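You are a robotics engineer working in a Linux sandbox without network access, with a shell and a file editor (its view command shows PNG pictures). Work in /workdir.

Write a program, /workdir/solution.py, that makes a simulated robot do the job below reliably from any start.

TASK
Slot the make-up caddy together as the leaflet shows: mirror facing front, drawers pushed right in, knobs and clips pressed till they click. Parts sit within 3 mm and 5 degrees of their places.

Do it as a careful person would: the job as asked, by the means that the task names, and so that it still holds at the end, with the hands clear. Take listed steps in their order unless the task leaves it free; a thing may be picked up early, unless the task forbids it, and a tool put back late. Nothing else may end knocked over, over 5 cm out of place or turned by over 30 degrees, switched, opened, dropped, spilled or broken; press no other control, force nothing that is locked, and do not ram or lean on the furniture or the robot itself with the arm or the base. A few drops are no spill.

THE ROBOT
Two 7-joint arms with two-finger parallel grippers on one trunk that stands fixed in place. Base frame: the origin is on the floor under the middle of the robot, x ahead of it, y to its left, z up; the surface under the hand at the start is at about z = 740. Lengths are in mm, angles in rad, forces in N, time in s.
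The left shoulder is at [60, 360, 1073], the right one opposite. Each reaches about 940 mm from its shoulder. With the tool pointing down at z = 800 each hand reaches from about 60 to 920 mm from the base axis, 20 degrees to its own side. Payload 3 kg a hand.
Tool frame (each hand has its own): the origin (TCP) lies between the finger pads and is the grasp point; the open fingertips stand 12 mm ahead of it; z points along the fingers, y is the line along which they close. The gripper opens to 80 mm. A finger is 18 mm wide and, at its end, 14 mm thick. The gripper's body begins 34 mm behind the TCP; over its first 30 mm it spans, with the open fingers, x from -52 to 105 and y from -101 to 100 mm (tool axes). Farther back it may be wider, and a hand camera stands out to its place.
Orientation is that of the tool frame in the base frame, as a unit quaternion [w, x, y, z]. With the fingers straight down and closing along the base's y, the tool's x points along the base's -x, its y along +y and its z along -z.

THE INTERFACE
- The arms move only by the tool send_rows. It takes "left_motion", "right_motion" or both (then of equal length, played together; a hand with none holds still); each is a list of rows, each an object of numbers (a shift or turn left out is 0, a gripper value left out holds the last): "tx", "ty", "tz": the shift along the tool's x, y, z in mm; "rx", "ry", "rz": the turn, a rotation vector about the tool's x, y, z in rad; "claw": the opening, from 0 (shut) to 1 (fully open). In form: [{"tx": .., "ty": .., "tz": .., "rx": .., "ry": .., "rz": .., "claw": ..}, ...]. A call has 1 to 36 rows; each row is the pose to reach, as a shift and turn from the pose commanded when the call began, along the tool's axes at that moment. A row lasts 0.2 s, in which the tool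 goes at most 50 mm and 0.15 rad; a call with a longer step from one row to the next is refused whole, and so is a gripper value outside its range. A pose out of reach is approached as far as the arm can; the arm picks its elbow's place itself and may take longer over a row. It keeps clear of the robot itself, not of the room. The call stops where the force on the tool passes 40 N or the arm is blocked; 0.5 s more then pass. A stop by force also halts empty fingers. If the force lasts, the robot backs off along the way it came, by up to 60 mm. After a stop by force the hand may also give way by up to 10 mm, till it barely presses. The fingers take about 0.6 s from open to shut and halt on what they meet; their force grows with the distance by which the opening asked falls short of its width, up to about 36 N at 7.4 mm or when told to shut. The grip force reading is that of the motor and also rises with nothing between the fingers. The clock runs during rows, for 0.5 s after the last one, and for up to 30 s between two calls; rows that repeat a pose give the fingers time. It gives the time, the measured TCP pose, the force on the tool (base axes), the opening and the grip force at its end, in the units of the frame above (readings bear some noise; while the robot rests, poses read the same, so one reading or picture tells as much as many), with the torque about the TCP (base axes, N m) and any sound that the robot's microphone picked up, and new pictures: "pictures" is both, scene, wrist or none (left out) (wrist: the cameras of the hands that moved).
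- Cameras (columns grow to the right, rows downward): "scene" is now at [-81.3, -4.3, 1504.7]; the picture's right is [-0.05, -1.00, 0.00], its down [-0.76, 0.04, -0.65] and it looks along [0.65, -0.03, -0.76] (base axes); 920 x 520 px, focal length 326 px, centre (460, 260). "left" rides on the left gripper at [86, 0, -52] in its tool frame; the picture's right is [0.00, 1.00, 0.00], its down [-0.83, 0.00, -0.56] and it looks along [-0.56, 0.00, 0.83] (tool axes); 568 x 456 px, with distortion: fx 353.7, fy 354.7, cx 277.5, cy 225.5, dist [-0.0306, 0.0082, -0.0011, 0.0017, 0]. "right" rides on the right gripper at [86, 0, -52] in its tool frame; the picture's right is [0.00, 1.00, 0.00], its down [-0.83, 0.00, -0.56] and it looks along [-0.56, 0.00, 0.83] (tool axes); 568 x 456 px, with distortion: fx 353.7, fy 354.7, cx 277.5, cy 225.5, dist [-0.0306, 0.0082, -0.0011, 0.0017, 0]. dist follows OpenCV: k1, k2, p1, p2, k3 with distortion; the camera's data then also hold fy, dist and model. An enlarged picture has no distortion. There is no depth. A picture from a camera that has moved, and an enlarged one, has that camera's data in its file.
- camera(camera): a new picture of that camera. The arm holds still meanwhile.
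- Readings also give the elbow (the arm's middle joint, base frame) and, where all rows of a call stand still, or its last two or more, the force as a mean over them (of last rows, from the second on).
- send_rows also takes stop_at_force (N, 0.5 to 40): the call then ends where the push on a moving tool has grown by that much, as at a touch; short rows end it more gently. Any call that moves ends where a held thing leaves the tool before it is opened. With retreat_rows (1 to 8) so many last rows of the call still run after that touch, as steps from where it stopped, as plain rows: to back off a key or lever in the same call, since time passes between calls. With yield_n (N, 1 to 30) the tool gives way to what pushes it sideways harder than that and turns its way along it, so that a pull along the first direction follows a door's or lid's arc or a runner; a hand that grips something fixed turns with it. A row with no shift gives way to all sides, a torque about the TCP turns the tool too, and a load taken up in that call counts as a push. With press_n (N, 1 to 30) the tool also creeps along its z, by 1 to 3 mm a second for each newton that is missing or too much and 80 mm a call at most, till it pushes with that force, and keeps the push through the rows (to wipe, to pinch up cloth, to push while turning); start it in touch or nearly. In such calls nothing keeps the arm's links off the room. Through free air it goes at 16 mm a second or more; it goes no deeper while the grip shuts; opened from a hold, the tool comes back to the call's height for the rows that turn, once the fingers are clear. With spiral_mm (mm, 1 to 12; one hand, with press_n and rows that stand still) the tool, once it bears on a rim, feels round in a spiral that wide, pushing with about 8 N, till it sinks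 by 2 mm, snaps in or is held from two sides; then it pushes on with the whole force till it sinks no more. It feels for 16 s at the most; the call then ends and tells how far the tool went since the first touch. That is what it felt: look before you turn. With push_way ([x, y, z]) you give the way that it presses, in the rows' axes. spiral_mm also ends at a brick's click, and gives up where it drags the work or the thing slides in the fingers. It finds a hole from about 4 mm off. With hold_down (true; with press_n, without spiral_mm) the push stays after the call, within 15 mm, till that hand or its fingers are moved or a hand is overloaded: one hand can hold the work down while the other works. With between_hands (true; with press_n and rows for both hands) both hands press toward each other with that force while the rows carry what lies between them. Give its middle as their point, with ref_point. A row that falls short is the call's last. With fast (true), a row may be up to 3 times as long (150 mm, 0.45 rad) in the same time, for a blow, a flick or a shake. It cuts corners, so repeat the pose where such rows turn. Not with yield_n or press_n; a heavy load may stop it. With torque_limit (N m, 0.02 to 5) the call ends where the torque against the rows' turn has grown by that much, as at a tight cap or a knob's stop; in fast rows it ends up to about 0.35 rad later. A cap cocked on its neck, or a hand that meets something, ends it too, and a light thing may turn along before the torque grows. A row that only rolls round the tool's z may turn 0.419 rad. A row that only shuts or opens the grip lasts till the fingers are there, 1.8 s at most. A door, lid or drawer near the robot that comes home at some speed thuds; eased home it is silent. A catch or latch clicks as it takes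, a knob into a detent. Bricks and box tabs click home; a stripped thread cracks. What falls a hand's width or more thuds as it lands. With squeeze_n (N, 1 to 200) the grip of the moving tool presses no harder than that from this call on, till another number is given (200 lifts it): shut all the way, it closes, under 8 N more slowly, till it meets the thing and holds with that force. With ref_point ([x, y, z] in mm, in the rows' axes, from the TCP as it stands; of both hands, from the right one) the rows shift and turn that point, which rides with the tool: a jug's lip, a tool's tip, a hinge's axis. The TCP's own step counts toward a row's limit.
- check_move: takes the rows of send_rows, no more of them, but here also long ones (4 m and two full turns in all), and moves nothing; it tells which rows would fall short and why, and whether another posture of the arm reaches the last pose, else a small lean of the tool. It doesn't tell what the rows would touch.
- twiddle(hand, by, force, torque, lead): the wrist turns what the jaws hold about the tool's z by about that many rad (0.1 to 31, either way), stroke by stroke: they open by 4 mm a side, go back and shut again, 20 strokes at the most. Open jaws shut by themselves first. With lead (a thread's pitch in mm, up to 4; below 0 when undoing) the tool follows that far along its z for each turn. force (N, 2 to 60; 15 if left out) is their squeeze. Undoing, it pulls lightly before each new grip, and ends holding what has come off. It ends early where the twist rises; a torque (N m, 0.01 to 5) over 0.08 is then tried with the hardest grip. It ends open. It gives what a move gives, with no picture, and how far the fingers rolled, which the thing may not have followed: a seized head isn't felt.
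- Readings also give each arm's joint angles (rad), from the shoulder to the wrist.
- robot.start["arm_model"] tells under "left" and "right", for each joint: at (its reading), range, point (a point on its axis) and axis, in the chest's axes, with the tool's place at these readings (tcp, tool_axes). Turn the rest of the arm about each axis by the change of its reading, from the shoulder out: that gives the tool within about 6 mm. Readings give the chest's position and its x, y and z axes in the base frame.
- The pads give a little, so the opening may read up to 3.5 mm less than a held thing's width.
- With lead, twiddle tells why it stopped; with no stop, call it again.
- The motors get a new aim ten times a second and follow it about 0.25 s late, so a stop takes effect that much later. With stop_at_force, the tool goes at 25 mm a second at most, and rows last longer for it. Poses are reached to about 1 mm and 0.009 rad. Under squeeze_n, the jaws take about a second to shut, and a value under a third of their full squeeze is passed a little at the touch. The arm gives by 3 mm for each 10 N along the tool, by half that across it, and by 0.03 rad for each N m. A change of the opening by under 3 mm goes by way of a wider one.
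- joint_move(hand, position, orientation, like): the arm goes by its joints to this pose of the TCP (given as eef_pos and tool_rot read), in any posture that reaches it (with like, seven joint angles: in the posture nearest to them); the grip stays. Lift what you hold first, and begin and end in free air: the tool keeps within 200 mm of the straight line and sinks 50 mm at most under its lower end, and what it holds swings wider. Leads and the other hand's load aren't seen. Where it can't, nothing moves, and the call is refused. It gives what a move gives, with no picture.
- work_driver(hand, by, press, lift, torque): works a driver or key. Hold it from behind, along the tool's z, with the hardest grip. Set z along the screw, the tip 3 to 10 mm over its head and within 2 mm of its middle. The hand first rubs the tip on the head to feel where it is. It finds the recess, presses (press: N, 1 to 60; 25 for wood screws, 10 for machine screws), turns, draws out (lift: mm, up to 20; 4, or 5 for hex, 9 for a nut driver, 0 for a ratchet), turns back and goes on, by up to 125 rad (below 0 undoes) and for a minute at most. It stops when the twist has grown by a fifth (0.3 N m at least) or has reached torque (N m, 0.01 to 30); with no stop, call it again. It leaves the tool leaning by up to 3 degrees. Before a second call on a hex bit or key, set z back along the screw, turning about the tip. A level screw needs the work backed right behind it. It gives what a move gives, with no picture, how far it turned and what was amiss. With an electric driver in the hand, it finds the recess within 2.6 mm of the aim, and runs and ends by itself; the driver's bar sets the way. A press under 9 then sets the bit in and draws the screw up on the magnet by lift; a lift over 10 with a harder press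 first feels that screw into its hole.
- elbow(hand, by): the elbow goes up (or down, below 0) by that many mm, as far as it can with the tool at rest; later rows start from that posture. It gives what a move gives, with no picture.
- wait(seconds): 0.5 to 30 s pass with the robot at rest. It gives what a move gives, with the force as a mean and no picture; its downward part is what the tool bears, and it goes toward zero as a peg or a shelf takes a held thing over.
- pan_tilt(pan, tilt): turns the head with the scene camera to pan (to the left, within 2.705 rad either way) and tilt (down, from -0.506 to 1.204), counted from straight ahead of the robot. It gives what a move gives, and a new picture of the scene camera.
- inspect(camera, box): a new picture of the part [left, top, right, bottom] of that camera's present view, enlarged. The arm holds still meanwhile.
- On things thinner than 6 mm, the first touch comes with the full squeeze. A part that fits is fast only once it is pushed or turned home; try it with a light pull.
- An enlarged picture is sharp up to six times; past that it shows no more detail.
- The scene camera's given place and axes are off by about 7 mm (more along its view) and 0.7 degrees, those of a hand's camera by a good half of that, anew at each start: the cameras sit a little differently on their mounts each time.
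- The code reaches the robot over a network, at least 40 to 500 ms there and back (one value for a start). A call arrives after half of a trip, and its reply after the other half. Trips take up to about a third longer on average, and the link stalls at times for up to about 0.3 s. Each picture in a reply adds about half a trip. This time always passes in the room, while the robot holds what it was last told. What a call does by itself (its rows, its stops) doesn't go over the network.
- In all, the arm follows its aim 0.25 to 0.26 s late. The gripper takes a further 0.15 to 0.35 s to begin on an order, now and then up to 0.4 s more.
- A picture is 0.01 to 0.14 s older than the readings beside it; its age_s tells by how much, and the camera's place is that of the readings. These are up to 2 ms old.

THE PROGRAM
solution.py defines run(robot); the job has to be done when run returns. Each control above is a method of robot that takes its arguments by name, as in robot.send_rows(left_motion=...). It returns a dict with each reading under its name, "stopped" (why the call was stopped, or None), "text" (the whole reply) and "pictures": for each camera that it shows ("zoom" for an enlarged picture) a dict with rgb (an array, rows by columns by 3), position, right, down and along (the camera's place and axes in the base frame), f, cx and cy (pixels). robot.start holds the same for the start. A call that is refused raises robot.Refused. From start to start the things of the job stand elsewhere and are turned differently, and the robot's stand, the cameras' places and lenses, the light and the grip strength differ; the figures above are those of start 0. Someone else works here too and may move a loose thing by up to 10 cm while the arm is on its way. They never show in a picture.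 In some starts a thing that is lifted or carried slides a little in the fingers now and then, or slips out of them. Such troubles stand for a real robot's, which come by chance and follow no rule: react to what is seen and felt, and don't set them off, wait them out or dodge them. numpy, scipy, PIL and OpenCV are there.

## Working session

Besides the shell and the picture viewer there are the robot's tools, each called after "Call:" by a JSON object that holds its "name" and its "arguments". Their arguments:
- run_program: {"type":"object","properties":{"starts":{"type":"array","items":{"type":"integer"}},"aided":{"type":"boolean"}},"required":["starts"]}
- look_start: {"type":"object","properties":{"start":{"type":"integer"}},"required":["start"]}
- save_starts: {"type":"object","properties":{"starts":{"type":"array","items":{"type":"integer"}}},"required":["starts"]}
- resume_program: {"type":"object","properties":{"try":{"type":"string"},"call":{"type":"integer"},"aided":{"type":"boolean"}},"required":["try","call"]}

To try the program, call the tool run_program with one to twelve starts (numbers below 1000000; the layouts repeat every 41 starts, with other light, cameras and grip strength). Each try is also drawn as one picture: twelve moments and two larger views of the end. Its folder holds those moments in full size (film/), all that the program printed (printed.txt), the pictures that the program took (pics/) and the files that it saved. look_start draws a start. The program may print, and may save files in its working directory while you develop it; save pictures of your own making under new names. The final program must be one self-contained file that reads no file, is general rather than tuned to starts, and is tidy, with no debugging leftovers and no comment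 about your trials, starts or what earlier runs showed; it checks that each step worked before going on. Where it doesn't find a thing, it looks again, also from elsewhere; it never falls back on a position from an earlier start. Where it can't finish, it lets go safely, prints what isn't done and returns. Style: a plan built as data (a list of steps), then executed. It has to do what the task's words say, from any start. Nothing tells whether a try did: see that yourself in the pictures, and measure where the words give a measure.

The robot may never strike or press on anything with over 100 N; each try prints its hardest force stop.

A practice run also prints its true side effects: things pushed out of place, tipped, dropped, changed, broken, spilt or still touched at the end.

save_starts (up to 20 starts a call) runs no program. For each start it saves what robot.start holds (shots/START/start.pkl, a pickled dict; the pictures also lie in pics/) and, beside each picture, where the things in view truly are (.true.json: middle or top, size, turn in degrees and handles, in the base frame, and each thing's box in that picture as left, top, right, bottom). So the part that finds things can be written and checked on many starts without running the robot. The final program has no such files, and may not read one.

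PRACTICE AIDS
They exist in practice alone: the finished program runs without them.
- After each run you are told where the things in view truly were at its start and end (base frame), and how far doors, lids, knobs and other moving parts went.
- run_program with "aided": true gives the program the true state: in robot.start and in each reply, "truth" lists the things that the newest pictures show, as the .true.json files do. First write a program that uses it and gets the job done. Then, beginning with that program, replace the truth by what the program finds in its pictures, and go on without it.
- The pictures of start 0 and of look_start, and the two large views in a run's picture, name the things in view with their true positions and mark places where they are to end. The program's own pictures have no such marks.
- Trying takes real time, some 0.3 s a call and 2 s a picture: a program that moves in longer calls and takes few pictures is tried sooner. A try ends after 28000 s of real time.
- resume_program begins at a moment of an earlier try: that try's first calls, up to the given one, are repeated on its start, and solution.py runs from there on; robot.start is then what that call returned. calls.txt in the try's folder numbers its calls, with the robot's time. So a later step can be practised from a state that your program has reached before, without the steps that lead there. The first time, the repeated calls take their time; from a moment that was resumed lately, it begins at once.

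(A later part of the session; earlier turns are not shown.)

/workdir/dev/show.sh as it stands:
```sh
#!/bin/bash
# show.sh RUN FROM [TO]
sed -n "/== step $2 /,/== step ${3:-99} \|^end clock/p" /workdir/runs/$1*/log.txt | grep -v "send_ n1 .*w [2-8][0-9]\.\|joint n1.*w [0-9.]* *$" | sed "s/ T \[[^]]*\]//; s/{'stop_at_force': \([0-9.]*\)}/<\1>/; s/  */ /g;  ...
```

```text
truly, at the end (base frame, mm): caddy base middle [486.0, -51.0, 746.0], turned -4.0 degrees; sloping side wall middle [373.0, -43.0, 790.0], turned -4.0 degrees; left post wall middle [440.0, -48.0, 828.0], turned -4.0 degrees; sloping side wall middle [600.0, -58.0, 790.0], turned -4.0 degrees; right post wall middle [532.0, -54.0, 828.0], turned -4.0 degrees; pocket front middle [396.0, -91.0, 770.0], turned 176.0 degrees; pocket divider middle [399.0, -45.0, 780.0], turned 176.0 degrees; pocket front middle [571.0, -103.0, 770.0], turned -4.0 degrees; pocket divider middle [666.0, 16.0, 754.0], turned 129.0 degrees; arched mirror middle [790.0, 142.0, 783.0], turned -90.0 degrees; long back board middle [489.0, -4.0, 794.0], turned 176.0 degrees; window board middle [724.0, -471.0, 758.0], turned -88.0 degrees; small drawer middle [485.0, -57.0, 820.0], turned -4.0 degrees; small drawer middle [486.0, -57.0, 771.0], turned -4.0 degrees; brush cup middle [451.0, 318.0, 790.0], turned 0.0 degrees; drawer knob middle [346.0, -390.0, 1127.0], turned -116.0 degrees
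right post wall: 0.4 mm and 0.3 degrees from its place
left post wall: 0.2 mm and 0.4 degrees from its place
right side wall: 0.4 mm and 0.4 degrees from its place
left side wall: 0.7 mm and 0.3 degrees from its place
back board: 0.7 mm and 0.1 degrees from its place
right pocket front: 0.7 mm and 1.0 degrees from its place
left pocket front: 0.7 mm and 0.7 degrees from its place
LOST right divider step 11 at [631.32 -23.27 958.49   0.24  -0.37  67.9 ] call 261
left divider: 0.8 mm and 0.2 degrees from its place
shelf: 0.8 mm and 0.3 degrees from its place
LOST window board step 14 at [ 606.62 -176.11  980.86    3.72   12.22  -31.89] call 374
lower drawer: 0.6 mm and 0.3 degrees from its place
upper drawer: 1.0 mm and 0.7 degrees from its place
lower knob: 0.8 mm and 0.3 degrees from its place
upper knob: the upper knob does not go in.
upper knob: the upper knob is not seen in the hand.
upper knob: the upper knob is not seen in the hand.
upper knob: the upper knob is not seen in the hand.
Not done: upper knob; mirror; right clip; left clip; cup.

start 6: the program ran to its end; ended at 1716 s after 850 calls; force stops 1, the hardest at 40 N; side effects: none; picture: runs/022_start6/film.png
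truly, at the start (base frame, mm): caddy base middle [561.0, -54.0, 746.0], turned -103.0 degrees; sloping side wall middle [578.0, 238.0, 792.0], turned -90.0 degrees; left post wall middle [578.0, 151.0, 830.0], turned -90.0 degrees; sloping side wall middle [578.0, 196.0, 792.0], turned -90.0 degrees; right post wall middle [578.0, 115.0, 830.0], turned -90.0 degrees; pocket front middle [701.0, 240.0, 772.0], turned 90.0 degrees; pocket divider middle [746.0, 240.0, 782.0], turned 90.0 degrees; pocket front middle [701.0, 144.0, 772.0], turned -90.0 degrees; pocket divider middle [746.0, 144.0, 782.0], turned -90.0 degrees; arched mirror middle [790.0, 192.0, 783.0], turned -90.0 degrees; long back board middle [793.0, -75.0, 788.0], turned -90.0 degrees; drawer shelf middle [720.0, -304.0, 754.0], turned -89.0 degrees; window board middle [724.0, -427.0, 758.0], turned -90.0 degrees; small drawer middle [505.0, -274.0, 759.0], turned -55.0 degrees; small drawer middle [565.0, -440.0, 759.0], turned -125.0 degrees; brush cup middle [531.0, 352.0, 790.0], turned 36.0 degrees
truly, at the end (base frame, mm): caddy base middle [490.0, -50.0, 746.0], turned 0.0 degrees; sloping side wall middle [376.0, -51.0, 790.0], turned 0.0 degrees; left post wall middle [445.0, -50.0, 828.0], turned 0.0 degrees; sloping side wall middle [603.0, -49.0, 790.0], turned 0.0 degrees; right post wall middle [537.0, -50.0, 828.0], turned 0.0 degrees; pocket front middle [402.0, -97.0, 770.0], turned -180.0 degrees; pocket divider middle [402.0, -51.0, 780.0], turned -180.0 degrees; pocket front middle [578.0, -96.0, 770.0], turned 0.0 degrees; pocket divider middle [577.0, -50.0, 780.0], turned 0.0 degrees; arched mirror middle [492.0, -31.0, 901.0], turned 0.0 degrees; long back board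 middle [490.0, -3.0, 794.0], turned 0.0 degrees; drawer shelf middle [490.0, -54.0, 799.0], turned 1.0 degrees; window board middle [491.0, -58.0, 844.0], turned 0.0 degrees; small drawer middle [490.0, -57.0, 771.0], turned 0.0 degrees; small drawer middle [490.0, -56.0, 820.0], turned 0.0 degrees; brush cup middle [407.0, -28.0, 802.0], turned -180.0 degrees
right post wall: 1.0 mm and 0.1 degrees from its place
left post wall: 1.1 mm and 0.1 degrees from its place
right side wall: 0.7 mm and 0.5 degrees from its place
left side wall: 0.9 mm and 0.2 degrees from its place
back board: 0.4 mm and 0.3 degrees from its place
right pocket front: 0.3 mm and 0.7 degrees from its place
left pocket front: 0.1 mm and 0.2 degrees from its place
right divider: 0.3 mm and 0.3 degrees from its place
left divider: 0.5 mm and 0.5 degrees from its place
shelf: 1.0 mm and 0.1 degrees from its place
window board: 0.6 mm and 0.1 degrees from its place
lower drawer: 0.8 mm and 0.1 degrees from its place
upper drawer: 1.0 mm and 1.6 degrees from its place
lower knob: 1.2 mm and 0.2 degrees from its place
upper knob: 0.6 mm and 0.4 degrees from its place
mirror: 1.0 mm and 0.6 degrees from its place
right clip: the right clip does not go in.
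right clip: the right clip does not go in.
right clip: the right clip does not go in.
right clip: 0.9 mm and 1.1 degrees from its place
left clip: the left clip is stuck.
left clip: 0.8 mm and 1.7 degrees from its place
cup: 1.3 mm and 0.2 degrees from its place
The caddy is assembled.

start 7: the program ran to its end; ended at 1854 s after 783 calls; force stops 0; side effects: kit knob is still touched; picture: runs/022_start7/film.png
truly, at the start (base frame, mm): caddy base middle [487.0, -50.0, 746.0], turned -173.0 degrees; sloping side wall middle [628.0, 238.0, 792.0], turned -90.0 degrees; left post wall middle [628.0, 152.0, 830.0], turned -90.0 degrees; sloping side wall middle [628.0, 196.0, 792.0], turned -90.0 degrees; right post wall middle [628.0, 115.0, 830.0], turned -90.0 degrees; pocket front middle [751.0, 240.0, 772.0], turned 90.0 degrees; pocket divider middle [796.0, 240.0, 782.0], turned 90.0 degrees; pocket front middle [751.0, 144.0, 772.0], turned -90.0 degrees; pocket divider middle [796.0, 144.0, 782.0], turned -90.0 degrees; arched mirror middle [840.0, 192.0, 783.0], turned -90.0 degrees; long back board middle [843.0, -75.0, 788.0], turned -90.0 degrees; drawer shelf middle [776.0, -290.0, 758.0], turned -90.0 degrees; window board middle [772.0, -427.0, 758.0], turned -91.0 degrees; small drawer middle [536.0, -216.0, 759.0], turned -78.0 degrees; small drawer middle [633.0, -383.0, 759.0], turned -119.0 degrees; brush cup middle [562.0, 318.0, 790.0], turned 37.0 degrees
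truly, at the end (base frame, mm): caddy base middle [482.0, -41.0, 746.0], turned -7.0 degrees; sloping side wall middle [370.0, -28.0, 790.0], turned -7.0 degrees; left post wall middle [436.0, -36.0, 828.0], turned -7.0 degrees; sloping side wall middle [595.0, -54.0, 790.0], turned -7.0 degrees; right post wall middle [528.0, -47.0, 828.0], turned -7.0 degrees; pocket front middle [390.0, -77.0, 770.0], turned 173.0 degrees; pocket divider middle [396.0, -31.0, 780.0], turned 174.0 degrees; pocket front middle [564.0, -97.0, 770.0], turned -7.0 degrees; pocket divider middle [569.0, -51.0, 780.0], turned -7.0 degrees; arched mirror middle [840.0, 192.0, 783.0], turned -90.0 degrees; long back board middle [488.0, 5.0, 794.0], turned -7.0 degrees; window board middle [482.0, -49.0, 843.0], turned -7.0 degrees; small drawer middle [480.0, -47.0, 771.0], turned 173.0 degrees; small drawer middle [482.0, -48.0, 820.0], turned -7.0 degrees; brush cup middle [562.0, 318.0, 790.0], turned 37.0 degrees; drawer knob middle [340.0, -390.0, 1133.0], turned -136.0 degrees
right post wall: 0.4 mm and 0.1 degrees from its place
left post wall: 0.6 mm and 0.1 degrees from its place
right side wall: 0.8 mm and 0.3 degrees from its place
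left side wall: 0.7 mm and 0.1 degrees from its place
back board: 1.0 mm and 0.3 degrees from its place
right pocket front: 0.2 mm and 0.6 degrees from its place
left pocket front: 0.8 mm and 0.2 degrees from its place
right divider: 0.7 mm and 0.3 degrees from its place
left divider: 0.5 mm and 0.5 degrees from its place
shelf: 0.9 mm and 0.4 degrees from its place
window board: 0.8 mm and 0.2 degrees from its place
lower drawer: 0.6 mm and 0.6 degrees from its place
upper drawer: 0.8 mm and 0.2 degrees from its place
lower knob: the lower knob does not go in.
lower knob: the lower knob does not go in.
lower knob: the lower knob does not go in.
lower knob: the lower knob does not go in.
Not done: lower knob; upper knob; mirror; right clip; left clip; cup.

start 8: the program ran to its end; ended at 1524 s after 693 calls; force stops 0; side effects: kit knob is still touched; picture: runs/022_start8/film.png
truly, at the start (base frame, mm): caddy base middle [487.0, -68.0, 746.0], turned -123.0 degrees; sloping side wall middle [578.0, 238.0, 792.0], turned -90.0 degrees; left post wall middle [578.0, 152.0, 830.0], turned -90.0 degrees; sloping side wall middle [578.0, 196.0, 792.0], turned -90.0 degrees; right post wall middle [578.0, 115.0, 830.0], turned -90.0 degrees; pocket front middle [701.0, 240.0, 772.0], turned 90.0 degrees; pocket divider middle [746.0, 240.0, 782.0], turned 90.0 degrees; pocket front middle [701.0, 144.0, 772.0], turned -90.0 degrees; pocket divider middle [746.0, 144.0, 782.0], turned -90.0 degrees; arched mirror middle [790.0, 192.0, 783.0], turned -90.0 degrees; long back board middle [793.0, -75.0, 788.0], turned -90.0 degrees; drawer shelf middle [730.0, -302.0, 754.0], turned -94.0 degrees; window board middle [728.0, -430.0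, 758.0], turned -87.0 degrees; small drawer middle [530.0, -279.0, 759.0], turned -93.0 degrees; small drawer middle [502.0, -420.0, 759.0], turned -60.0 degrees; brush cup middle [547.0, 300.0, 790.0], turned -162.0 degrees
truly, at the end (base frame, mm): caddy base middle [481.0, -40.0, 746.0], turned -4.0 degrees; sloping side wall middle [368.0, -32.0, 790.0], turned -4.0 degrees; left post wall middle [435.0, -36.0, 828.0], turned -4.0 degrees; sloping side wall middle [594.0, -47.0, 790.0], turned -4.0 degrees; right post wall middle [527.0, -43.0, 828.0], turned -4.0 degrees; pocket front middle [391.0, -80.0, 770.0], turned 176.0 degrees; pocket divider middle [394.0, -34.0, 780.0], turned 176.0 degrees; pocket front middle [565.0, -92.0, 770.0], turned -4.0 degrees; pocket divider middle [568.0, -46.0, 780.0], turned -4.0 degrees; arched mirror middle [790.0, 192.0, 783.0], turned -90.0 degrees; long back board middle [484.0, 8.0, 794.0], turned -4.0 degrees; window board middle [481.0, -47.0, 843.0], turned -4.0 degrees; small drawer middle [480.0, -45.0, 771.0], turned 176.0 degrees; small drawer middle [481.0, -46.0, 820.0], turned -4.0 degrees; brush cup middle [547.0, 300.0, 790.0], turned -162.0 degrees; drawer knob middle [747.0, -50.0, 767.0], turned -90.0 degrees
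right post wall: 1.8 mm and 0.2 degrees from its place
left post wall: 1.9 mm and 0.3 degrees from its place
right side wall: 1.5 mm and 0.3 degrees from its place
left side wall: 1.4 mm and 0.6 degrees from its place
back board: 0.7 mm and 0.1 degrees from its place
right pocket front: the left hand met something on its way.
right pocket front: 0.6 mm and 1.1 degrees from its place
left pocket front: the left hand met something on its way.
left pocket front: 0.5 mm and 0.4 degrees from its place
right divider: 0.7 mm and 0.2 degrees from its place
left divider: 0.6 mm and 0.5 degrees from its place
shelf: 1.3 mm and 0.3 degrees from its place
window board: the right hand met something on its way.
window board: the right hand met something on its way.
window board: 0.8 mm and 0.0 degrees from its place
lower drawer: 0.8 mm and 0.3 degrees from its place
upper drawer: 0.7 mm and 0.7 degrees from its place
lower knob: the right hand met something on its way.
lower knob: the lower knob does not go in.
lower knob: the left hand met something on its way.
lower knob: the lower knob does not go in.
Not done: lower knob; upper knob; mirror; right clip; left clip; cup.
Traceback (most recent call last):
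  File "solution.py", line 2188, in run
    try: _run(tap)
         ~~~~^^^^^
  File "solution.py", line 2044, in run
    bench.park(hand)
    ~~~~~~~~~~^^^^^^
  File "solution.py", line 1143, in park
    self.travel(hand, self.parking(hand))
    ~~~~~~~~~~~^^^^^^^^^^^^^^^^^^^^^^^^^^
  File "solution.py", line 1135, in travel
    raise Trouble(f'the {hand.name} hand met something on its way')
<run_path>.Trouble: the left hand met something on its way

start 9: the program ran to its end; ended at 1641 s after 846 calls; force stops 0; side effects: kit knob is still touched; picture: runs/022_start9/film.png
truly, at the start (base frame, mm): caddy base middle [563.0, -97.0, 746.0], turned -88.0 degrees; sloping side wall middle [578.0, 238.0, 792.0], turned -90.0 degrees; left post wall middle [578.0, 151.0, 830.0], turned -90.0 degrees; sloping side wall middle [578.0, 196.0, 792.0], turned -90.0 degrees; right post wall middle [578.0, 115.0, 830.0], turned -90.0 degrees; pocket front middle [701.0, 240.0, 772.0], turned 90.0 degrees; pocket divider middle [746.0, 240.0, 782.0], turned 90.0 degrees; pocket front middle [701.0, 144.0, 772.0], turned -90.0 degrees; pocket divider middle [746.0, 144.0, 782.0], turned -90.0 degrees; arched mirror middle [790.0, 192.0, 783.0], turned -90.0 degrees; long back board middle [793.0, -75.0, 788.0], turned -90.0 degrees; drawer shelf middle [726.0, -290.0, 758.0], turned -90.0 degrees; window board middle [724.0, -427.0, 758.0], turned -90.0 degrees; small drawer middle [503.0, -289.0, 759.0], turned -88.0 degrees; small drawer middle [514.0, -414.0, 759.0], turned -80.0 degrees; brush cup middle [404.0, 122.0, 790.0], turned 138.0 degrees
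truly, at the end (base frame, mm): caddy base middle [477.0, -20.0, 746.0], turned -6.0 degrees; sloping side wall middle [364.0, -9.0, 790.0], turned -6.0 degrees; left post wall middle [431.0, -16.0, 828.0], turned -6.0 degrees; sloping side wall middle [590.0, -32.0, 790.0], turned -6.0 degrees; right post wall middle [523.0, -25.0, 828.0], turned -6.0 degrees; pocket front middle [386.0, -57.0, 770.0], turned 174.0 degrees; pocket divider middle [390.0, -11.0, 780.0], turned 174.0 degrees; pocket front middle [559.0, -75.0, 770.0], turned -6.0 degrees; pocket divider middle [564.0, -29.0, 780.0], turned -6.0 degrees; arched mirror middle [790.0, 192.0, 783.0], turned -90.0 degrees; long back board middle [482.0, 26.0, 794.0], turned -6.0 degrees; window board middle [477.0, -28.0, 843.0], turned -6.0 degrees; small drawer middle [476.0, -26.0, 771.0], turned 174.0 degrees; small drawer middle [477.0, -28.0, 820.0], turned 174.0 degrees; brush cup middle [407.0, 300.0, 790.0], turned 137.0 degrees; drawer knob middle [405.0, 122.0, 747.0], turned -104.0 degrees
right post wall: 0.7 mm and 0.2 degrees from its place
clear the site: there is no room to grip the left clip.
left post wall: 1.0 mm and 0.3 degrees from its place
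right side wall: 0.7 mm and 0.5 degrees from its place
left side wall: 0.5 mm and 0.4 degrees from its place
back board: 1.0 mm and 0.3 degrees from its place
right pocket front: 0.5 mm and 0.5 degrees from its place
left pocket front: 0.7 mm and 0.3 degrees from its place
right divider: 0.3 mm and 0.3 degrees from its place
left divider: 0.8 mm and 0.4 degrees from its place
shelf: 1.0 mm and 0.1 degrees from its place
window board: 1.4 mm and 0.1 degrees from its place
lower drawer: 1.0 mm and 0.4 degrees from its place
upper drawer: 0.9 mm and 0.7 degrees from its place
lower knob: the lower knob does not go in.
lower knob: the lower knob does not go in.
lower knob: the lower knob does not go in.
lower knob: the lower knob does not go in.
Not done: lower knob; upper knob; mirror; right clip; left clip; cup.

start 10: the program ran to its end; ended at 613 s after 316 calls; force stops 0; side effects: none; picture: runs/022_start10/film.png
truly, at the start (base frame, mm): caddy base middle [489.0, -35.0, 746.0], turned 38.0 degrees; sloping side wall middle [578.0, 238.0, 792.0], turned -90.0 degrees; left post wall middle [578.0, 152.0, 830.0], turned -90.0 degrees; sloping side wall middle [578.0, 196.0, 792.0], turned -90.0 degrees; right post wall middle [578.0, 115.0, 830.0], turned -90.0 degrees; pocket front middle [701.0, 240.0, 772.0], turned 90.0 degrees; pocket divider middle [746.0, 240.0, 782.0], turned 90.0 degrees; pocket front middle [701.0, 144.0, 772.0], turned -90.0 degrees; pocket divider middle [746.0, 144.0, 782.0], turned -90.0 degrees; arched mirror middle [790.0, 192.0, 783.0], turned -90.0 degrees; long back board middle [793.0, -75.0, 788.0], turned -90.0 degrees; drawer shelf middle [731.0, -298.0, 758.0], turned -92.0 degrees; window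 board middle [724.0, -427.0, 758.0], turned -90.0 degrees; small drawer middle [493.0, -245.0, 759.0], turned -90.0 degrees; small drawer middle [460.0, -440.0, 759.0], turned -76.0 degrees; brush cup middle [381.0, 282.0, 790.0], turned -40.0 degrees
truly, at the end (base frame, mm): caddy base middle [486.0, -64.0, 746.0], turned 1.0 degrees; sloping side wall middle [578.0, 238.0, 792.0], turned -90.0 degrees; left post wall middle [440.0, -65.0, 828.0], turned 1.0 degrees; sloping side wall middle [600.0, 196.0, 796.0], turned -90.0 degrees; right post wall middle [532.0, -64.0, 828.0], turned 1.0 degrees; pocket front middle [701.0, 240.0, 772.0], turned 90.0 degrees; pocket divider middle [746.0, 240.0, 782.0], turned 90.0 degrees; pocket front middle [701.0, 144.0, 772.0], turned -90.0 degrees; pocket divider middle [746.0, 144.0, 782.0], turned -90.0 degrees; arched mirror middle [790.0, 192.0, 783.0], turned -90.0 degrees; long back board middle [793.0, -75.0, 788.0], turned -90.0 degrees; drawer shelf middle [731.0, -298.0, 758.0], turned -92.0 degrees; window board middle [724.0, -427.0, 758.0], turned -90.0 degrees; small drawer middle [493.0, -244.0, 759.0], turned -90.0 degrees; small drawer middle [460.0, -440.0, 759.0], turned -76.0 degrees; brush cup middle [381.0, 282.0, 790.0], turned -40.0 degrees
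right post wall: 0.5 mm and 0.2 degrees from its place
left post wall: 0.5 mm and 0.2 degrees from its place
LOST right side wall step 6 at [576.59 196.04 960.51  -0.11   0.16   0.03] call 191
right side wall: the left arm was stopped on its way.
right side wall: not found: right side wall.
right side wall: not found: right side wall.
right side wall: not found: right side wall.
Not done: right side wall; left side wall; back board; right pocket front; left pocket front; right divider; left divider; shelf; window board; lower drawer; upper drawer; lower knob; upper knob; mirror; right clip; left clip; cup.

start 11: the program ran to its end; ended at 1452 s after 763 calls; force stops 0; side effects: none; picture: runs/022_start11/film.png
truly, at the start (base frame, mm): caddy base middle [553.0, -43.0, 746.0], turned -87.0 degrees; sloping side wall middle [578.0, 238.0, 792.0], turned -90.0 degrees; left post wall middle [578.0, 152.0, 830.0], turned -90.0 degrees; sloping side wall middle [578.0, 196.0, 792.0], turned -90.0 degrees; right post wall middle [578.0, 115.0, 830.0], turned -90.0 degrees; pocket front middle [701.0, 240.0, 772.0], turned 90.0 degrees; pocket divider middle [746.0, 240.0, 782.0], turned 90.0 degrees; pocket front middle [701.0, 144.0, 772.0], turned -90.0 degrees; pocket divider middle [746.0, 144.0, 782.0], turned -90.0 degrees; arched mirror middle [790.0, 192.0, 783.0], turned -90.0 degrees; long back board middle [793.0, -75.0, 788.0], turned -90.0 degrees; drawer shelf middle [732.0, -306.0, 755.0], turned -89.0 degrees; window board middle [724.0, -427.0, 758.0], turned -90.0 degrees; small drawer middle [519.0, -261.0, 759.0], turned -101.0 degrees; small drawer middle [571.0, -464.0, 759.0], turned -112.0 degrees; brush cup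 middle [721.0, 394.0, 790.0], turned 155.0 degrees
truly, at the end (base frame, mm): caddy base middle [488.0, -50.0, 746.0], turned 0.0 degrees; sloping side wall middle [374.0, -50.0, 790.0], turned 0.0 degrees; left post wall middle [442.0, -50.0, 828.0], turned 0.0 degrees; sloping side wall middle [601.0, -51.0, 790.0], turned 0.0 degrees; right post wall middle [534.0, -50.0, 828.0], turned 0.0 degrees; pocket front middle [400.0, -96.0, 770.0], turned 180.0 degrees; pocket divider middle [400.0, -50.0, 780.0], turned 180.0 degrees; pocket front middle [575.0, -97.0, 770.0], turned 0.0 degrees; pocket divider middle [575.0, -51.0, 780.0], turned 0.0 degrees; arched mirror middle [488.0, -30.0, 901.0], turned 0.0 degrees; long back board middle [488.0, -3.0, 794.0], turned 180.0 degrees; window board middle [487.0, -58.0, 843.0], turned 0.0 degrees; small drawer middle [487.0, -56.0, 771.0], turned 0.0 degrees; small drawer middle [488.0, -56.0, 820.0], turned 0.0 degrees; brush cup middle [404.0, -25.0, 802.0], turned 0.0 degrees; drawer knob middle [488.0, -111.0, 820.0], turned 180.0 degrees
right post wall: 0.7 mm and 0.2 degrees from its place
left post wall: 0.7 mm and 0.3 degrees from its place
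right side wall: 1.0 mm and 0.3 degrees from its place
left side wall: 0.5 mm and 0.2 degrees from its place
back board: 1.0 mm and 0.1 degrees from its place
right pocket front: 0.7 mm and 0.7 degrees from its place
left pocket front: 1.0 mm and 0.3 degrees from its place
right divider: 0.5 mm and 0.3 degrees from its place
left divider: the left hand met something on its way.
left divider: 0.6 mm and 0.4 degrees from its place
shelf: the left hand met something on its way.
shelf: 0.5 mm and 0.6 degrees from its place
window board: 1.4 mm and 0.3 degrees from its place
lower drawer: 0.4 mm and 0.5 degrees from its place
upper drawer: 0.8 mm and 1.1 degrees from its place
lower knob: 1.0 mm and 0.1 degrees from its place
upper knob: 0.8 mm and 0.9 degrees from its place
mirror: 1.3 mm and 0.4 degrees from its place
right clip: 0.6 mm and 0.9 degrees from its place
left clip: 1.2 mm and 0.3 degrees from its place
cup: the cup does not sit right.
cup: the cup does not sit right.
cup: the cup does not sit right.
cup: the cup does not sit right.
Not done: cup.

start 12: the program ran to its end; ended at 877 s after 474 calls; force stops 0; side effects: none; picture: runs/022_start12/film.png
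truly, at the start (base frame, mm): caddy base middle [477.0, -44.0, 746.0], turned -38.0 degrees; sloping side wall middle [578.0, 238.0, 792.0], turned -90.0 degrees; left post wall middle [578.0, 152.0, 830.0], turned -90.0 degrees; sloping side wall middle [578.0, 196.0, 792.0], turned -90.0 degrees; right post wall middle [578.0, 115.0, 830.0], turned -90.0 degrees; pocket front middle [701.0, 240.0, 772.0], turned 90.0 degrees; pocket divider middle [746.0, 240.0, 782.0], turned 90.0 degrees; pocket front middle [701.0, 144.0, 772.0], turned -90.0 degrees; pocket divider middle [746.0, 144.0, 782.0], turned -90.0 degrees; arched mirror middle [790.0, 192.0, 783.0], turned -90.0 degrees; long back board middle [793.0, -75.0, 788.0], turned -90.0 degrees; drawer shelf middle [726.0, -290.0, 758.0], turned -90.0 degrees; window board middle [724.0, -427.0, 758.0], turned -90.0 degrees; small drawer middle [596.0, -262.0, 759.0], turned -56.0 degrees; small drawer middle [529.0, -463.0, 759.0], turned -70.0 degrees; brush cup middle [681.0, 346.0, 790.0], turned 104.0 degrees
truly, at the end (base frame, mm): caddy base middle [486.0, -60.0, 746.0], turned -1.0 degrees; sloping side wall middle [372.0, -57.0, 790.0], turned -1.0 degrees; left post wall middle [440.0, -59.0, 828.0], turned -1.0 degrees; sloping side wall middle [599.0, -63.0, 790.0], turned -1.0 degrees; right post wall middle [532.0, -61.0, 828.0], turned -1.0 degrees; pocket front middle [397.0, -104.0, 770.0], turned 179.0 degrees; pocket divider middle [398.0, -58.0, 780.0], turned 178.0 degrees; pocket front middle [572.0, -108.0, 770.0], turned -1.0 degrees; pocket divider middle [574.0, -62.0, 780.0], turned -2.0 degrees; arched mirror middle [790.0, 192.0, 783.0], turned -90.0 degrees; long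 back board middle [487.0, -13.0, 794.0], turned -1.0 degrees; drawer shelf middle [486.0, -64.0, 798.0], turned -1.0 degrees; window board middle [485.0, -67.0, 843.0], turned -1.0 degrees; small drawer middle [390.0, -380.0, 759.0], turned -146.0 degrees; small drawer middle [529.0, -463.0, 759.0], turned -70.0 degrees; brush cup middle [681.0, 346.0, 790.0], turned 104.0 degrees
right post wall: 1.4 mm and 0.4 degrees from its place
left post wall: 1.5 mm and 0.2 degrees from its place
right side wall: 1.1 mm and 0.3 degrees from its place
left side wall: 1.2 mm and 0.3 degrees from its place
back board: 0.6 mm and 0.3 degrees from its place
right pocket front: 0.5 mm and 0.7 degrees from its place
left pocket front: 0.3 mm and 0.4 degrees from its place
right divider: 1.0 mm and 0.5 degrees from its place
left divider: 0.4 mm and 0.4 degrees from its place
shelf: 0.6 mm and 0.1 degrees from its place
window board: 0.7 mm and 0.1 degrees from its place
lower drawer: there is no free way for the right hand.
lower drawer: there is no free way for the right hand.
lower drawer: there is no free way for the right hand.
lower drawer: there is no free way for the right hand.
Not done: lower drawer; upper drawer; lower knob; upper knob; mirror; right clip; left clip; cup.

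start 13: the program ran to its end; ended at 542 s after 289 calls; force stops 0; side effects: none; picture: runs/022_start13/film.png
truly, at the start (base frame, mm): caddy base middle [480.0, -75.0, 746.0], turned -173.0 degrees; sloping side wall middle [578.0, 238.0, 792.0], turned -90.0 degrees; left post wall middle [578.0, 152.0, 830.0], turned -90.0 degrees; sloping side wall middle [578.0, 196.0, 792.0], turned -90.0 degrees; right post wall middle [578.0, 115.0, 830.0], turned -90.0 degrees; pocket front middle [701.0, 240.0, 772.0], turned 90.0 degrees; pocket divider middle [746.0, 240.0, 782.0], turned 90.0 degrees; pocket front middle [701.0, 144.0, 772.0], turned -90.0 degrees; pocket divider middle [746.0, 144.0, 782.0], turned -90.0 degrees; arched mirror middle [790.0, 192.0, 783.0], turned -90.0 degrees; long back board middle [793.0, -75.0, 788.0], turned -90.0 degrees; drawer shelf middle [726.0, -290.0, 758.0], turned -90.0 degrees; window board middle [726.0, -427.0, 758.0], turned -88.0 degrees; small drawer middle [482.0, -225.0, 759.0], turned -83.0 degrees; small drawer middle [587.0, -463.0, 759.0], turned -75.0 degrees; brush cup middle [687.0, -66.0, 790.0], turned -45.0 degrees
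truly, at the end (base frame, mm): caddy base middle [480.0, -75.0, 746.0], turned -173.0 degrees; sloping side wall middle [578.0, 238.0, 792.0], turned -90.0 degrees; left post wall middle [578.0, 152.0, 830.0], turned -90.0 degrees; sloping side wall middle [578.0, 196.0, 792.0], turned -90.0 degrees; right post wall middle [578.0, 115.0, 830.0], turned -90.0 degrees; pocket front middle [701.0, 240.0, 772.0], turned 90.0 degrees; pocket divider middle [746.0, 240.0, 782.0], turned 90.0 degrees; pocket front middle [701.0, 144.0, 772.0], turned -90.0 degrees; pocket divider middle [746.0, 144.0, 782.0], turned -90.0 degrees; arched mirror middle [790.0, 192.0, 783.0], turned -90.0 degrees; long back board middle [793.0, -75.0, 788.0], turned -90.0 degrees; drawer shelf middle [726.0, -290.0, 758.0], turned -90.0 degrees; window board middle [726.0, -427.0, 758.0], turned -88.0 degrees; small drawer middle [482.0, -225.0, 759.0], turned -83.0 degrees; small drawer middle [587.0, -463.0, 759.0], turned -75.0 degrees; brush cup middle [687.0, -66.0, 790.0], turned -45.0 degrees
find the parts: not found: upper knob.
find the parts: the left hand met something on its way.
find the parts: not found: upper knob.
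find the parts: not found: upper knob.
Not done: find the parts; right post wall; clear the site; turn the base to the hands; left post wall; clear round the caddy; right side wall; left side wall; back board; right pocket front; left pocket front; right divider; left divider; shelf; window board; lower drawer; upper drawer; lower knob; upper knob; mirror; right clip; left clip; cup.
```

```bash
cd /workdir; for r in runs/022_start*; do echo $r $(grep "^end clock" $r/log.txt); done; for s in 3 8 11 13; do echo "--- $s"; grep -B2 "TROUBLE.*met something" runs/022_start$s/log.txt | cut -c1-330; done
```

```text
runs/022_start1 end clock 1261 real 1485 calls 675
runs/022_start10 end clock 613 real 715 calls 316
runs/022_start11 end clock 1452 real 1638 calls 761
runs/022_start12 end clock 877 real 1003 calls 474
runs/022_start13 end clock 542 real 637 calls 289
runs/022_start3 end clock 1825 real 1895 calls 832
runs/022_start4 end clock 1098 real 1165 calls 573
runs/022_start5 end clock 1491 real 1685 calls 688
runs/022_start6 end clock 1716 real 2039 calls 850
runs/022_start7 end clock 1854 real 2108 calls 783
runs/022_start8 end clock 1524 real 1659 calls 693
runs/022_start9 end clock 1641 real 2057 calls 846
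--- 3
  grasp 0.1s -5.9 left right divider [ 1.5  0.  64. ] z [-0.34  0.   -0.94] x [ 0.94 -0.   -0.34] turn 0 lean 0
#275 564.5 l send_ n7 [   0.8    1.  -116.1]   -> [ 388.3 -136.8  990.7] F [0.6 0.3 0.2] T [0.02 0.01 0.  ] w 79.7  
TROUBLE the left hand met something on its way
--- 8
#222 479.6 l send_ n9 [ -0.    0.1 -28. ]  {'stop_at_force': 12} -> [701.  133.6 829.5] F [-0.2 -0.5  0.4] T [-0.01  0.    0.  ] w 4.1  
#223 482.0 l send_ n7 [  -0.7    0.5 -116.1]   -> [702.9 132.1 948.4] F [ 0.4 -0.2  0.4] T [ 0.    0.   -0.07] w 4.1  
TROUBLE the left hand met something on its way
--
#261 549.8 l send_ n9 [ -0.   -0.1 -28. ]  {'stop_at_force': 12} -> [700.9 249.9 829.1] F [0.2 0.3 0.4] T [ 0.   -0.01 -0.02] w 4.5  
#262 553.0 l send_ n10 [   0.2   -0.7 -160.8]   -> [700.8 253.3 989.8] F [ 0.3  0.1 -0.2] T [-0.02 -0.02  0.02] w 4.5  
TROUBLE the left hand met something on its way
--
#395 843.1 r joint n1 [0 0 0]   -> [ 689.5 -431.9 1214.8] F [-0.1  0.  -1. ] T [0.01 0.03 0.  ] w 79.9  
#396 848.1 r send_ n21 [ -1.2  -0.5 380.7]   -> [ 691.  -431.7  837.2] F [0.4 0.3 0. ] T [0.   0.01 0.02] w 79.9  
TROUBLE the right hand met something on its way
--
#417 902.0 r joint n1 [0 0 0]   -> [ 486.5 -111.7 1214.7] F [-0.3  1.   0.3] T [ 0.04 -0.02  0.  ] w 20.9  
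#418 905.8 r send_ n15 [-91.1   1.  250.4]   -> [ 490.  -110.8  946.8] F [ 0.  -0.9  0. ] T [-0.01  0.01  0.04] w 20.9  
TROUBLE the right hand met something on its way
--
#530 1137.7 r joint n1 [0 0 0]   -> [ 484.3 -171.5  899.8] F [-0.8  0.4  0.1] T [0.   0.   0.01] w 12.6  
#531 1140.1 r send_ n8 [-104.6   -0.2   72.5]   -> [ 485.3 -169.9  770.2] F [ 0.1 -0.6  0.1] T [ 0.04 -0.01 -0.02] w 12.6  
TROUBLE the right hand met something on its way
--- 11
#315 557.1 l send_ n8 [ -9.5   0.1 -26.4]  {'stop_at_force': 12} -> [746.3 242.6 845.8] F [0.8 0.5 0.3] T [0.   0.   0.01] w 4.4  
#316 560.2 l send_ n11 [ -63.7    0.5 -178.4]   -> [ 744.7  240.3 1037.2] F [-0.1 -0.3 -0.3] T [ 0.02  0.   -0.02] w 4.4  
TROUBLE the left hand met something on its way
--
#353 623.1 r send_ n8 [  3.6   0.1 -27.8]  {'stop_at_force': 12} -> [ 696.9 -283.6  790.1] F [-1.  -1.5 -0.7] T [ 0.02  0.01 -0.01] w 24.6  
#354 624.7 l send_ n5 [-21.2  -0.4 -58.4]   -> [369.  -62.6 946.7] F [-0.7  0.1 -0.3] T [-0.02  0.    0.01] w 79.8  
TROUBLE the left hand met something on its way
--- 13
#138 257.5 l joint n1 [0 0 0]   -> [664.4 405.8 990. ] F [0.2 0.5 0.3] T [-0.01  0.02 -0.01] w 79.8  
#139 259.0 l send_ n4 [-0.2  0.3 53.8]   -> [661.9 404.1 937.2] F [1.2 0.  0.2] T [ 0.   -0.01  0.  ] w 79.8  
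TROUBLE the left hand met something on its way
```

```bash
cd /workdir && W=190 dev/show.sh 022_start3 18 | head -60
```

```text
== step 18 upper knob calls 540 clock 1135 real 1180
 grasp 2.4s -1.6 right upper knob [ 0. 8.86 14.56] z [-0. -0.98 -0.17] x [ 0. -0.17 0.98] turn 90 lean 0
 grasp 2.1s -1.6 right upper knob [ 0. 8.86 14.56] z [-0. -0.98 -0.17] x [ 0. -0.17 0.98] turn 90 lean 0
 f138 0.1s | upper knob [ 0.81 0.43 0.78 -0.03 -0.01 0.84] sup 0.60 n 85
#546 1154.6 r n4 [-0.7 0.5 47.3] -> [ 658.3 -287. 778.7] F [ 0.5 0.8 -0.5] w 25.8 
#547 1156.9 r n7 [-0. 0. 22.] <8> -> [ 662.1 -288.6 757.1] F [ 0.1 -0.1 0.3] w 25.8 
#548 1158.2 r n1 [0 0 0] 0.0 -> [ 662.1 -288.5 757.1] F [0.1 0.2 0.1] w 12.0 
#549 1160.8 r n9 [ -3.9 -0. -27.7] <12> -> [ 661. -289.2 785.1] F [-0.3 0.3 0.5] w 12.0 
#550 1163.2 r n7 [ -15.9 -0.5 -113.6] -> [ 660.3 -288.3 899.6] F [-0.1 -0.2 -0.2] w 12.0 
#552 1168.7 r n5 [12.3 -0.2 70.8] -> [ 486. -191.4 827.5] F [ 1. -1.3 0.3] w 12.0 
 f139 5.7s track base [ 0.45 -0.5 -0.42 0.11 -0.03 -0.07] sup 0.76
 f140 0.9s track upper knob [ 5.91 0.22 -5.57 -0.09 6.85 -0.09] sup 0.69
 sight: mates off [-0.38 -0.17 -0.23] in hand [ 6.31 0.39 -4.71 -0.12 6.66 -0.11]
#557 1182.1 r n11 [-31.5 -0.5 9.2] <6> -> [ 485.3 -158.6 823.5] F [ 0.1 -0.4 -0.5] w 12.0 
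 f141 0.6s track base [-0. 0.15 0.02 -0.01 -0.02 0.04] sup 0.78
 f142 0.6s track upper knob [-0.33 -0.05 -0.69 0.02 -2.65 0.04] sup 0.72
 sight: mates off [-0.26 -0.42 -0.3 ] in hand [ 6.17 0.37 -4.33 -0.11 3.39 -0.08]
 grasp 0.3s -1.9 left back board [ 0. 13.76 74. ] z [-0. -0.87 -0.5 ] x [-0. -0.5 0.87] turn 0 lean 0
#562 1193.2 l n6 [-86.7 -0.3 49.5] -> [484.2 26.3 845.6] F [0.3 0.6 0.2] w 79.9 
#563 1194.8 l n1 [0 0 0] 0.0 -> [484.2 26.3 845.3] F [ 0.7 -0.2 0. ] w 0.1 
#564 1196.6 l n5 [ 0. 0. 40.] -> [484.2 -8. 825.2] F [-0.5 1.2 0.6] w 0.1 
#565 1200.4 l n16 [ 7.4 -0. 13. ] <2> -> [484.7 -19.8 825.2] F [0.2 0.2 0.2] w 0.1 STOP stopped in row 15 (left hand): force stopped in row 15 (left hand)=the force on the tool changed by as
#566 1201.8 r n3 [ 0.4 -0.3 -0. ] -> [ 485.4 -159.1 823.8] F [-0.1 -0.5 -0.2] w 12.0 
#567 1203.0 r n2 [ 0.2 -0.7 -0.3] -> [ 486.3 -159.3 823.7] F [ 0.7 -0.2 0. ] w 12.0 
#568 1204.2 r n2 [ 0.1 -0.2 -0.3] -> [ 486.5 -159.3 823.8] F [-0.1 0.2 0.8] w 12.0 
#569 1205.5 r n2 [ 0.1 -0.1 -0.3] -> [ 487.5 -159.3 824.6] F [ 1.1 -0.7 -0.1] w 12.0 
#570 1208.9 r n13 [-23.1 0.4 5.7] <20> -> [ 486.9 -142.6 824. ] F [ 0.6 -18.4 0.7] w 12.0 
#571 1210.7 r n5 [-3.9 0. 0.9] <8> -> [ 486.8 -140.8 823.7] F [ 0.1 -22.9 0.5] w 12.0 
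#572 1212.5 r n5 [-3.9 0. 0.9] <8> -> [ 487.5 -137.9 823.9] F [ 0.6 -26.3 -0.3] w 12.0 
#573 1214.3 r n5 [-3.9 0. 0.9] <8> -> [ 487.4 -136.2 823.8] F [ 1.2 -30. -0.7] w 12.0 
#574 1217.2 r n10 [34.8 -0.4 -8.4] -> [ 487.1 -159.3 825.1] F [ 0.1 0.1 -0.6] w 12.0 
#575 1218.8 l n4 [-5.1 -0.2 -9.2] -> [484.5 -9.5 825.3] F [ 0.7 -0.3 -0.2] w 0.1 
#576 1220.4 l n4 [ 0. 0. -60.] -> [482.1 43.7 855.5] F [-1. 0.2 0.2] w 0.1 
#577 1222.6 l n4 [ 38.6 2.2 -23.1] -> [480.9 44. 901.1] F [-0.3 -0.2 -0.5] w 0.1 
 f143 5.5s track base [ 0.14 -1.32 -0.02 0.1 -0.01 0.55] sup 0.74
 f144 0.6s track upper knob [ 0.28 -0.09 -0.08 0.03 3.45 0.05] sup 0.69
 sight: mates off [-0.6 -0.15 -0.18] in hand [ 6.81 0.35 -4.24 -0.08 7.82 0.01]
 grasp 0.4s -2.2 left back board [ 0. 13.76 74. ] z [-0. -0.87 -0.5 ] x [-0. -0.5 0.87] turn 0 lean 0
#584 1243.4 l n6 [-86.5 -0.2 49.6] -> [483.5 26.1 844.9] F [-0.3 -0.6 0.1] w 79.6 
#585 1245.2 l n1 [0 0 0] 0.0 -> [483.6 26.1 844.8] F [0.2 0.2 0.8] w 0.0 
#586 1247.3 l n6 [-0. -0. 40.] -> [483.8 -8.8 825.1] F [-0.7 0.6 -0.8] w 0.0 
#587 1251.2 l n17 [ 7.4 -0. 13. ] <2> -> [484. -21.6 825.7] F [ 0.1 -0.2 0.7] w 0.0 STOP stopped in row 16 (left hand): force stopped in row 16 (left hand)=the force on the tool changed by a
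#588 1252.8 r n4 [ 0.8 -0.2 -0.8] -> [ 487.6 -159.9 825.8] F [-0.3 0.4 0.8] w 12.0 
#589 1254.0 r n2 [0.3 0.2 0.3] -> [ 487.5 -160. 825.8] F [-0.1 -0.2 -0.5] w 12.0 
#590 1255.2 r n2 [0.3 0.1 0.3] -> [ 487.4 -161.1 824.8] F [-0.1 0. 0.5] w 12.0 
#591 1256.4 r n2 [-0.4 0. -0. ] -> [ 486.4 -159.8 824.9] F [-0.3 -0.6 0.6] w 12.0 
#592 1259.9 r n13 [-22.6 -0.5 7.2] <20> -> [ 489.1 -144.5 825.1] F [ 0.1 -2.1 0.8] w 12.0 STOP stopped in row 13 (right hand): force stopped in row 13 (right hand)=the force on the tool chan
#593 1261.7 r n5 [-3.8 0. 1.2] <8> -> [ 489.2 -142.9 825.1] F [ 0.6 -6.6 -0.2] w 12.0 
#594 1263.5 r n5 [-3.8 0. 1.2] <8> -> [ 489. -139.8 825.3] F [ 1.1 -11.7 -0.8] w 12.0 
#595 1265.3 r n5 [-3.8 0. 1.2] <8> -> [ 488.9 -138. 825.3] F [ -0.4 -15.1 -1.3] w 12.0 
#596 1267.8 r n8 [26.3 2.6 -8.1] -> [ 486.3 -160.9 825.5] F [0.9 0.7 0.5] w 12.0 
#597 1269.8 l n6 [ -9.6 -1.6 -16.4] -> [485.9 6.8 825.6] F [ 0.1 -0.2 0.4] w 0.0 
#598 1271.6 l n5 [ -0. -0. -60.] -> [482.4 58.2 854.9] F [ 0.4 0.8 -0.9] w 0.0 
#599 1273.8 l n4 [ 38.7 2.1 -21.8] -> [481.1 57.2 899.3] F [ 0.2 -0.2 0. ] w 0.0 
 f145 6.3s track base [ 0.75 6.68 -0.07 -0.04 0.07 0.04] sup 0.74
 f146 0.4s track upper knob [ 0.01 -0.03 -0.47 -0. 2.92 -0.02] sup 0.68
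 sight: mates off [-1.49 -1.55 -0.18] in hand [ 6.51 0.36 -4.06 -0.09 11.16 -0.01]
 grasp 0.2s -1.2 left back board [ 0. 13.76 74. ] z [-0. -0.87 -0.5 ] x [ 0. 0.5 -0.87] turn 0 lean 0
#606 1292.8 l n6 [86.6 0.4 49.6] -> [483.2 33.2 844. ] F [0.3 0.7 0.3] w 79.8 
#607 1294.6 l n1 [0 0 0] 0.0 -> [483.1 33.2 844.1] F [ 0.8 -0.5 -0.9] w 0.0 
```

```bash
cd /workdir && W=190 dev/show.sh 022_start5 18 | grep -v "n2 \|grasp" | head -70
```

```text
== step 18 upper knob calls 502 clock 1037 real 1164
 f127 0.2s | upper knob [ 0.44 0.16 0.19 0.22 -0.81 -0.46] sup 0.85 n 93
#508 1056.0 r n4 [-0. 0.2 48. ] -> [ 739.9 -114. 798.5] F [-0.6 -0.9 -0.6] w 25.7 
#509 1058.2 r n7 [-0. 0. 22.] <8> -> [ 745.2 -102.5 781.8] F [-0.3 -1. 0.1] w 25.7 
#510 1059.5 r n1 [0 0 0] 0.0 -> [ 745.2 -102.5 781.9] F [-0.2 0.1 0.1] w 12.9 
#511 1062.1 r n9 [-16.3 -0.2 -22.8] <12> -> [ 745.3 -102.1 809.8] F [ 0.8 -0.3 -0.2] w 12.9 
#512 1064.3 r n6 [-53.2 -0.2 -73.5] -> [ 744.5 -102.1 899.2] F [0. 0. 0.] w 12.9 
#514 1071.2 r n5 [-62.9 0.1 44.5] -> [ 485.9 -168.5 823. ] F [-0.5 1.1 -0.6] w 12.8 
 f128 6.5s track base [ 0.08 -0.2 -0.08 -0.02 -0.05 0.05] sup 0.64
 f129 1.7s track upper knob [-0.53 0.1 0.21 -0.05 3.11 0.02] sup 0.49
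 sight: mates off [ 0.48 -0.77 0.94] in hand [-0.88 0.04 0.34 -0.02 3.54 0.01]
#519 1083.5 r n9 [16. 0.6 19.7] <6> -> [ 487.5 -142.6 825. ] F [-0.9 1.3 -0.3] w 12.8 
 f130 4.2s track base [ 0.25 0.01 -0.12 0.04 -0.01 -0.04] sup 0.58
 f131 0.6s track upper knob [-0.11 0.04 0.22 -0.05 0.8 0.04] sup 0.53
 sight: mates off [ 0.01 -0.72 1.25] in hand [-1.42 -0.01 0.76 -0.03 3.77 0.02]
#524 1098.4 l n9 [-125.8 0.2 71.9] -> [486.5 55.6 844.5] F [ 0.4 -0.1 0. ] w 80.0 
#525 1100.2 l n1 [0 0 0] 0.0 -> [486.4 55.5 844.7] F [-0.3 0.1 0.2] w 0.0 
#526 1102.1 l n6 [ 0. 0. 40.] -> [486.4 20.5 825.4] F [ 0.2 -0.3 0.6] w 0.0 
#527 1105.5 l n17 [ 7.5 0. 13. ] <2> -> [486.5 10.3 825.7] F [-0.3 0.8 0.2] w 0.0 STOP stopped in row 13 (left hand): force stopped in row 13 (left hand)=the force on the tool changed by as 
#532 1113.6 r n14 [15.2 0.1 18.7] <20> -> [ 488.2 -124.1 828.7] F [ -0.2 -13.5 7.5] w 12.7 
#533 1115.9 r n8 [-15.1 -0.1 -18.7] -> [ 487. -142.8 825.3] F [0.4 0.2 0.6] w 12.7 
#534 1117.5 l n4 [-5.4 -0. -8.9] -> [486.5 20.5 824.8] F [ 0.5 -0.1 0. ] w 0.0 
#535 1119.2 l n5 [ -0. -0. -60.] -> [486.8 73.2 854.9] F [0.1 0.3 0.2] w 0.0 
#536 1122.1 l n6 [ 78. -0.5 -44.8] -> [488. 72.8 945.2] F [0.7 0. 0.3] w 0.0 
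 f132 4.0s track base [-0.16 -0.1 0. 0.09 -0.01 0.38] sup 0.58
 f133 0.4s track upper knob [-1.48 -0.04 2.98 0.09 -2.64 -0.06] sup 0.49
 sight: mates off [-0.24 -0.84 1.31] in hand [-3.56 -0.11 3.77 0.08 0.31 -0.03]
#543 1142.4 l n9 [-125.5 0.3 72. ] -> [486.6 54.7 845.7] F [ 0.9 0.3 -0.1] w 79.4 
#544 1144.1 l n1 [0 0 0] 0.0 -> [486.4 54.6 845.8] F [ 0.5 -0.2 -0.5] w 0.0 
#545 1145.9 l n5 [ 0. 0. 40.] -> [486.7 20.8 825.4] F [ 0.2 -0.5 -0.1] w 0.0 
#546 1149.7 l n16 [ 7.5 0. 13. ] <2> -> [486.7 7.6 825.4] F [ 0.8 -0.1 0.5] w 0.0 STOP stopped in row 15 (left hand): force stopped in row 15 (left hand)=the force on the tool changed by as 
#547 1151.2 r n4 [ 1.7 0.4 -3.4] -> [ 487.3 -143.8 828.8] F [-0.7 -0.1 -1.3] w 12.7 
#551 1158.0 r n13 [13.9 -0. 19.6] <20> -> [ 488. -126.1 830.3] F [ 0. -11.7 4.9] w 12.7 
#552 1159.9 r n6 [ 2.3 -0. 3.3] <8> -> [ 488.2 -123.4 831.7] F [ 0.1 -14.5 6.2] w 12.8 
#553 1161.9 r n6 [ 2.3 -0. 3.3] <8> -> [ 488.5 -121.1 831.5] F [ -0.7 -17.8 10.4] w 12.9 
#554 1163.8 r n6 [ 2.3 -0. 3.3] <8> -> [ 488.8 -119.3 831.7] F [ 0.6 -20.5 8.9] w 12.9 
#555 1166.2 r n8 [-16.9 -1.9 -18.6] -> [ 484.6 -133.4 825.2] F [-0.4 0.3 0.9] w 12.9 
#556 1167.8 l n4 [-5.5 0.1 -9. ] -> [485.8 18.8 826.1] F [0.4 0.4 0. ] w 0.0 
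#557 1169.5 l n5 [ -0. 0. -60.] -> [486.5 71.4 854.7] F [ 0.6 0.4 -0.5] w 0.0 
#558 1172.4 l n6 [ 77.7 -0.3 -45.8] -> [486.4 70.4 945.1] F [ 0.4 0.7 -0.4] w 0.0 
 f134 4.4s track base [ 0.15 -2.31 0.15 0.14 0.05 -0.47] sup 0.58
 f135 0.4s track upper knob [ 0.29 -0.04 -0.21 0.04 1.6 -0.02] sup 0.65
 sight: mates off [-0.2 -0.78 1.69] in hand [-3.46 -0.17 3.85 0.13 2.16 -0.05]
#565 1193.5 l n9 [-124.9 0.2 72.1] -> [486.5 52.8 846.2] F [ 0.1 -0.3 -0.3] w 79.7 
#566 1195.5 l n1 [0 0 0] 0.0 -> [486.2 52.7 845.4] F [ 0. -0.6 0. ] w 0.0 
#567 1197.3 l n5 [ 0. 0. 40.] -> [485.8 17.5 826.2] F [-0.6 0.2 -0.3] w 0.0 
#568 1200.4 l n17 [ 7.5 0. 13. ] <2> -> [486.7 8.1 826.3] F [ 0.3 -0.5 0.6] w 0.0 STOP stopped in row 12 (left hand): force stopped in row 12 (left hand)=the force on the tool changed by as 
#569 1202.1 r n5 [ -4.4 1.7 -13.1] -> [ 485.4 -146.6 829.2] F [-0.3 -0.8 0.2] w 12.9 
#571 1206.8 r n14 [14.5 -0.1 19.1] <20> -> [ 487.2 -125.2 828.9] F [-0.3 -6.8 -0.5] w 12.9 
#572 1208.8 r n6 [ 2.4 -0. 3.2] <8> -> [ 487.6 -123.1 828.7] F [ 0.5 -10.2 0.5] w 12.9 
#573 1210.7 r n6 [ 2.4 -0. 3.2] <8> -> [ 487.7 -121.3 828.9] F [ 0. -13.8 0.2] w 12.9 
#574 1212.5 r n5 [ 2.4 -0. 3.2] <8> -> [ 488.5 -119.2 828.8] F [ -0.5 -16.6 0. ] w 12.9 
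#575 1215.4 r n11 [-21.7 0.1 -28.7] -> [ 485.9 -147. 828.3] F [0.1 0.4 0.2] w 12.9 
#576 1217.0 l n4 [-5.2 -0.2 -8.9] -> [486.8 18.8 825.3] F [-0.9 -0.9 0.3] w 0.0 
#577 1218.5 l n4 [ 0. 0. -60.] -> [486.4 70.9 855.7] F [ 0.2 -1. -0.2] w 0.0 
#578 1220.9 r n8 [-15.7 0.1 -20.7] <6> -> [ 486.5 -172.6 829.1] F [ 0.2 -0.5 -0.5] w 12.9 
TROUBLE the upper knob does not go in
#579 1223.0 l n7 [ -0.9 0.8 -29.9] <8> -> [486.5 97. 870.4] F [-0.6 0.2 0.3] w 0.0 
#580 1225.2 r n7 [ 0. 0.5 -29.9] <8> -> [ 486.4 -196.5 846.7] F [ 0.9 -0.4 -0.5] w 12.9 
 f136 1.7s track base [ 0.82 0.72 0.06 0.05 -0. -0.1 ] sup 0.68
== step 18 upper knob calls 585 clock 1236 real 1376
 f137 3.5s track base [-0.23 -0.19 0.19 -0.01 0.01 0.03] sup 0.62
 f138 0.7s track upper knob [-3.76 0.05 -3.21 -0.14 -2.53 0.08] sup 0.38
TROUBLE the upper knob is not seen in the hand
#592 1256.7 l n7 [ 0.4 0.7 -29.6] <8> -> [ 590. -90.3 1025.7] F [0. 0.7 0.3] w 80.2 
#593 1258.8 r n7 [ 0.5 0.1 -30. ] <8> -> [ 487.3 -195.7 845.7] F [ 0.7 -0.1 -0.1] w 12.9 
 f139 1.3s track base [ 0.06 0.41 -0.07 0.06 -0.01 0.08] sup 0.68
== step 18 upper knob calls 597 clock 1269 real 1406
 f140 5.4s track base [-0.42 -0.26 0.08 -0.05 -0.04 -0.12] sup 0.61
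 f141 0.4s track upper knob [-4. -0. -1.41 0.03 -2.65 -0.02] sup 0.53
```

```bash
cd /workdir && python - <<'EOF'
import cv2,numpy as np
ims=[cv2.imread(f) for f in ('runs/022_start3/f142.jpg','runs/022_start3/f144.jpg','runs/022_start5/f131.jpg')]
im=np.vstack([cv2.resize(i,(1900,i.shape[0]*1900//i.shape[1])) for i in ims]); cv2.imwrite('pics/m1.png',im)
EOF
```

```text
(no output)
```

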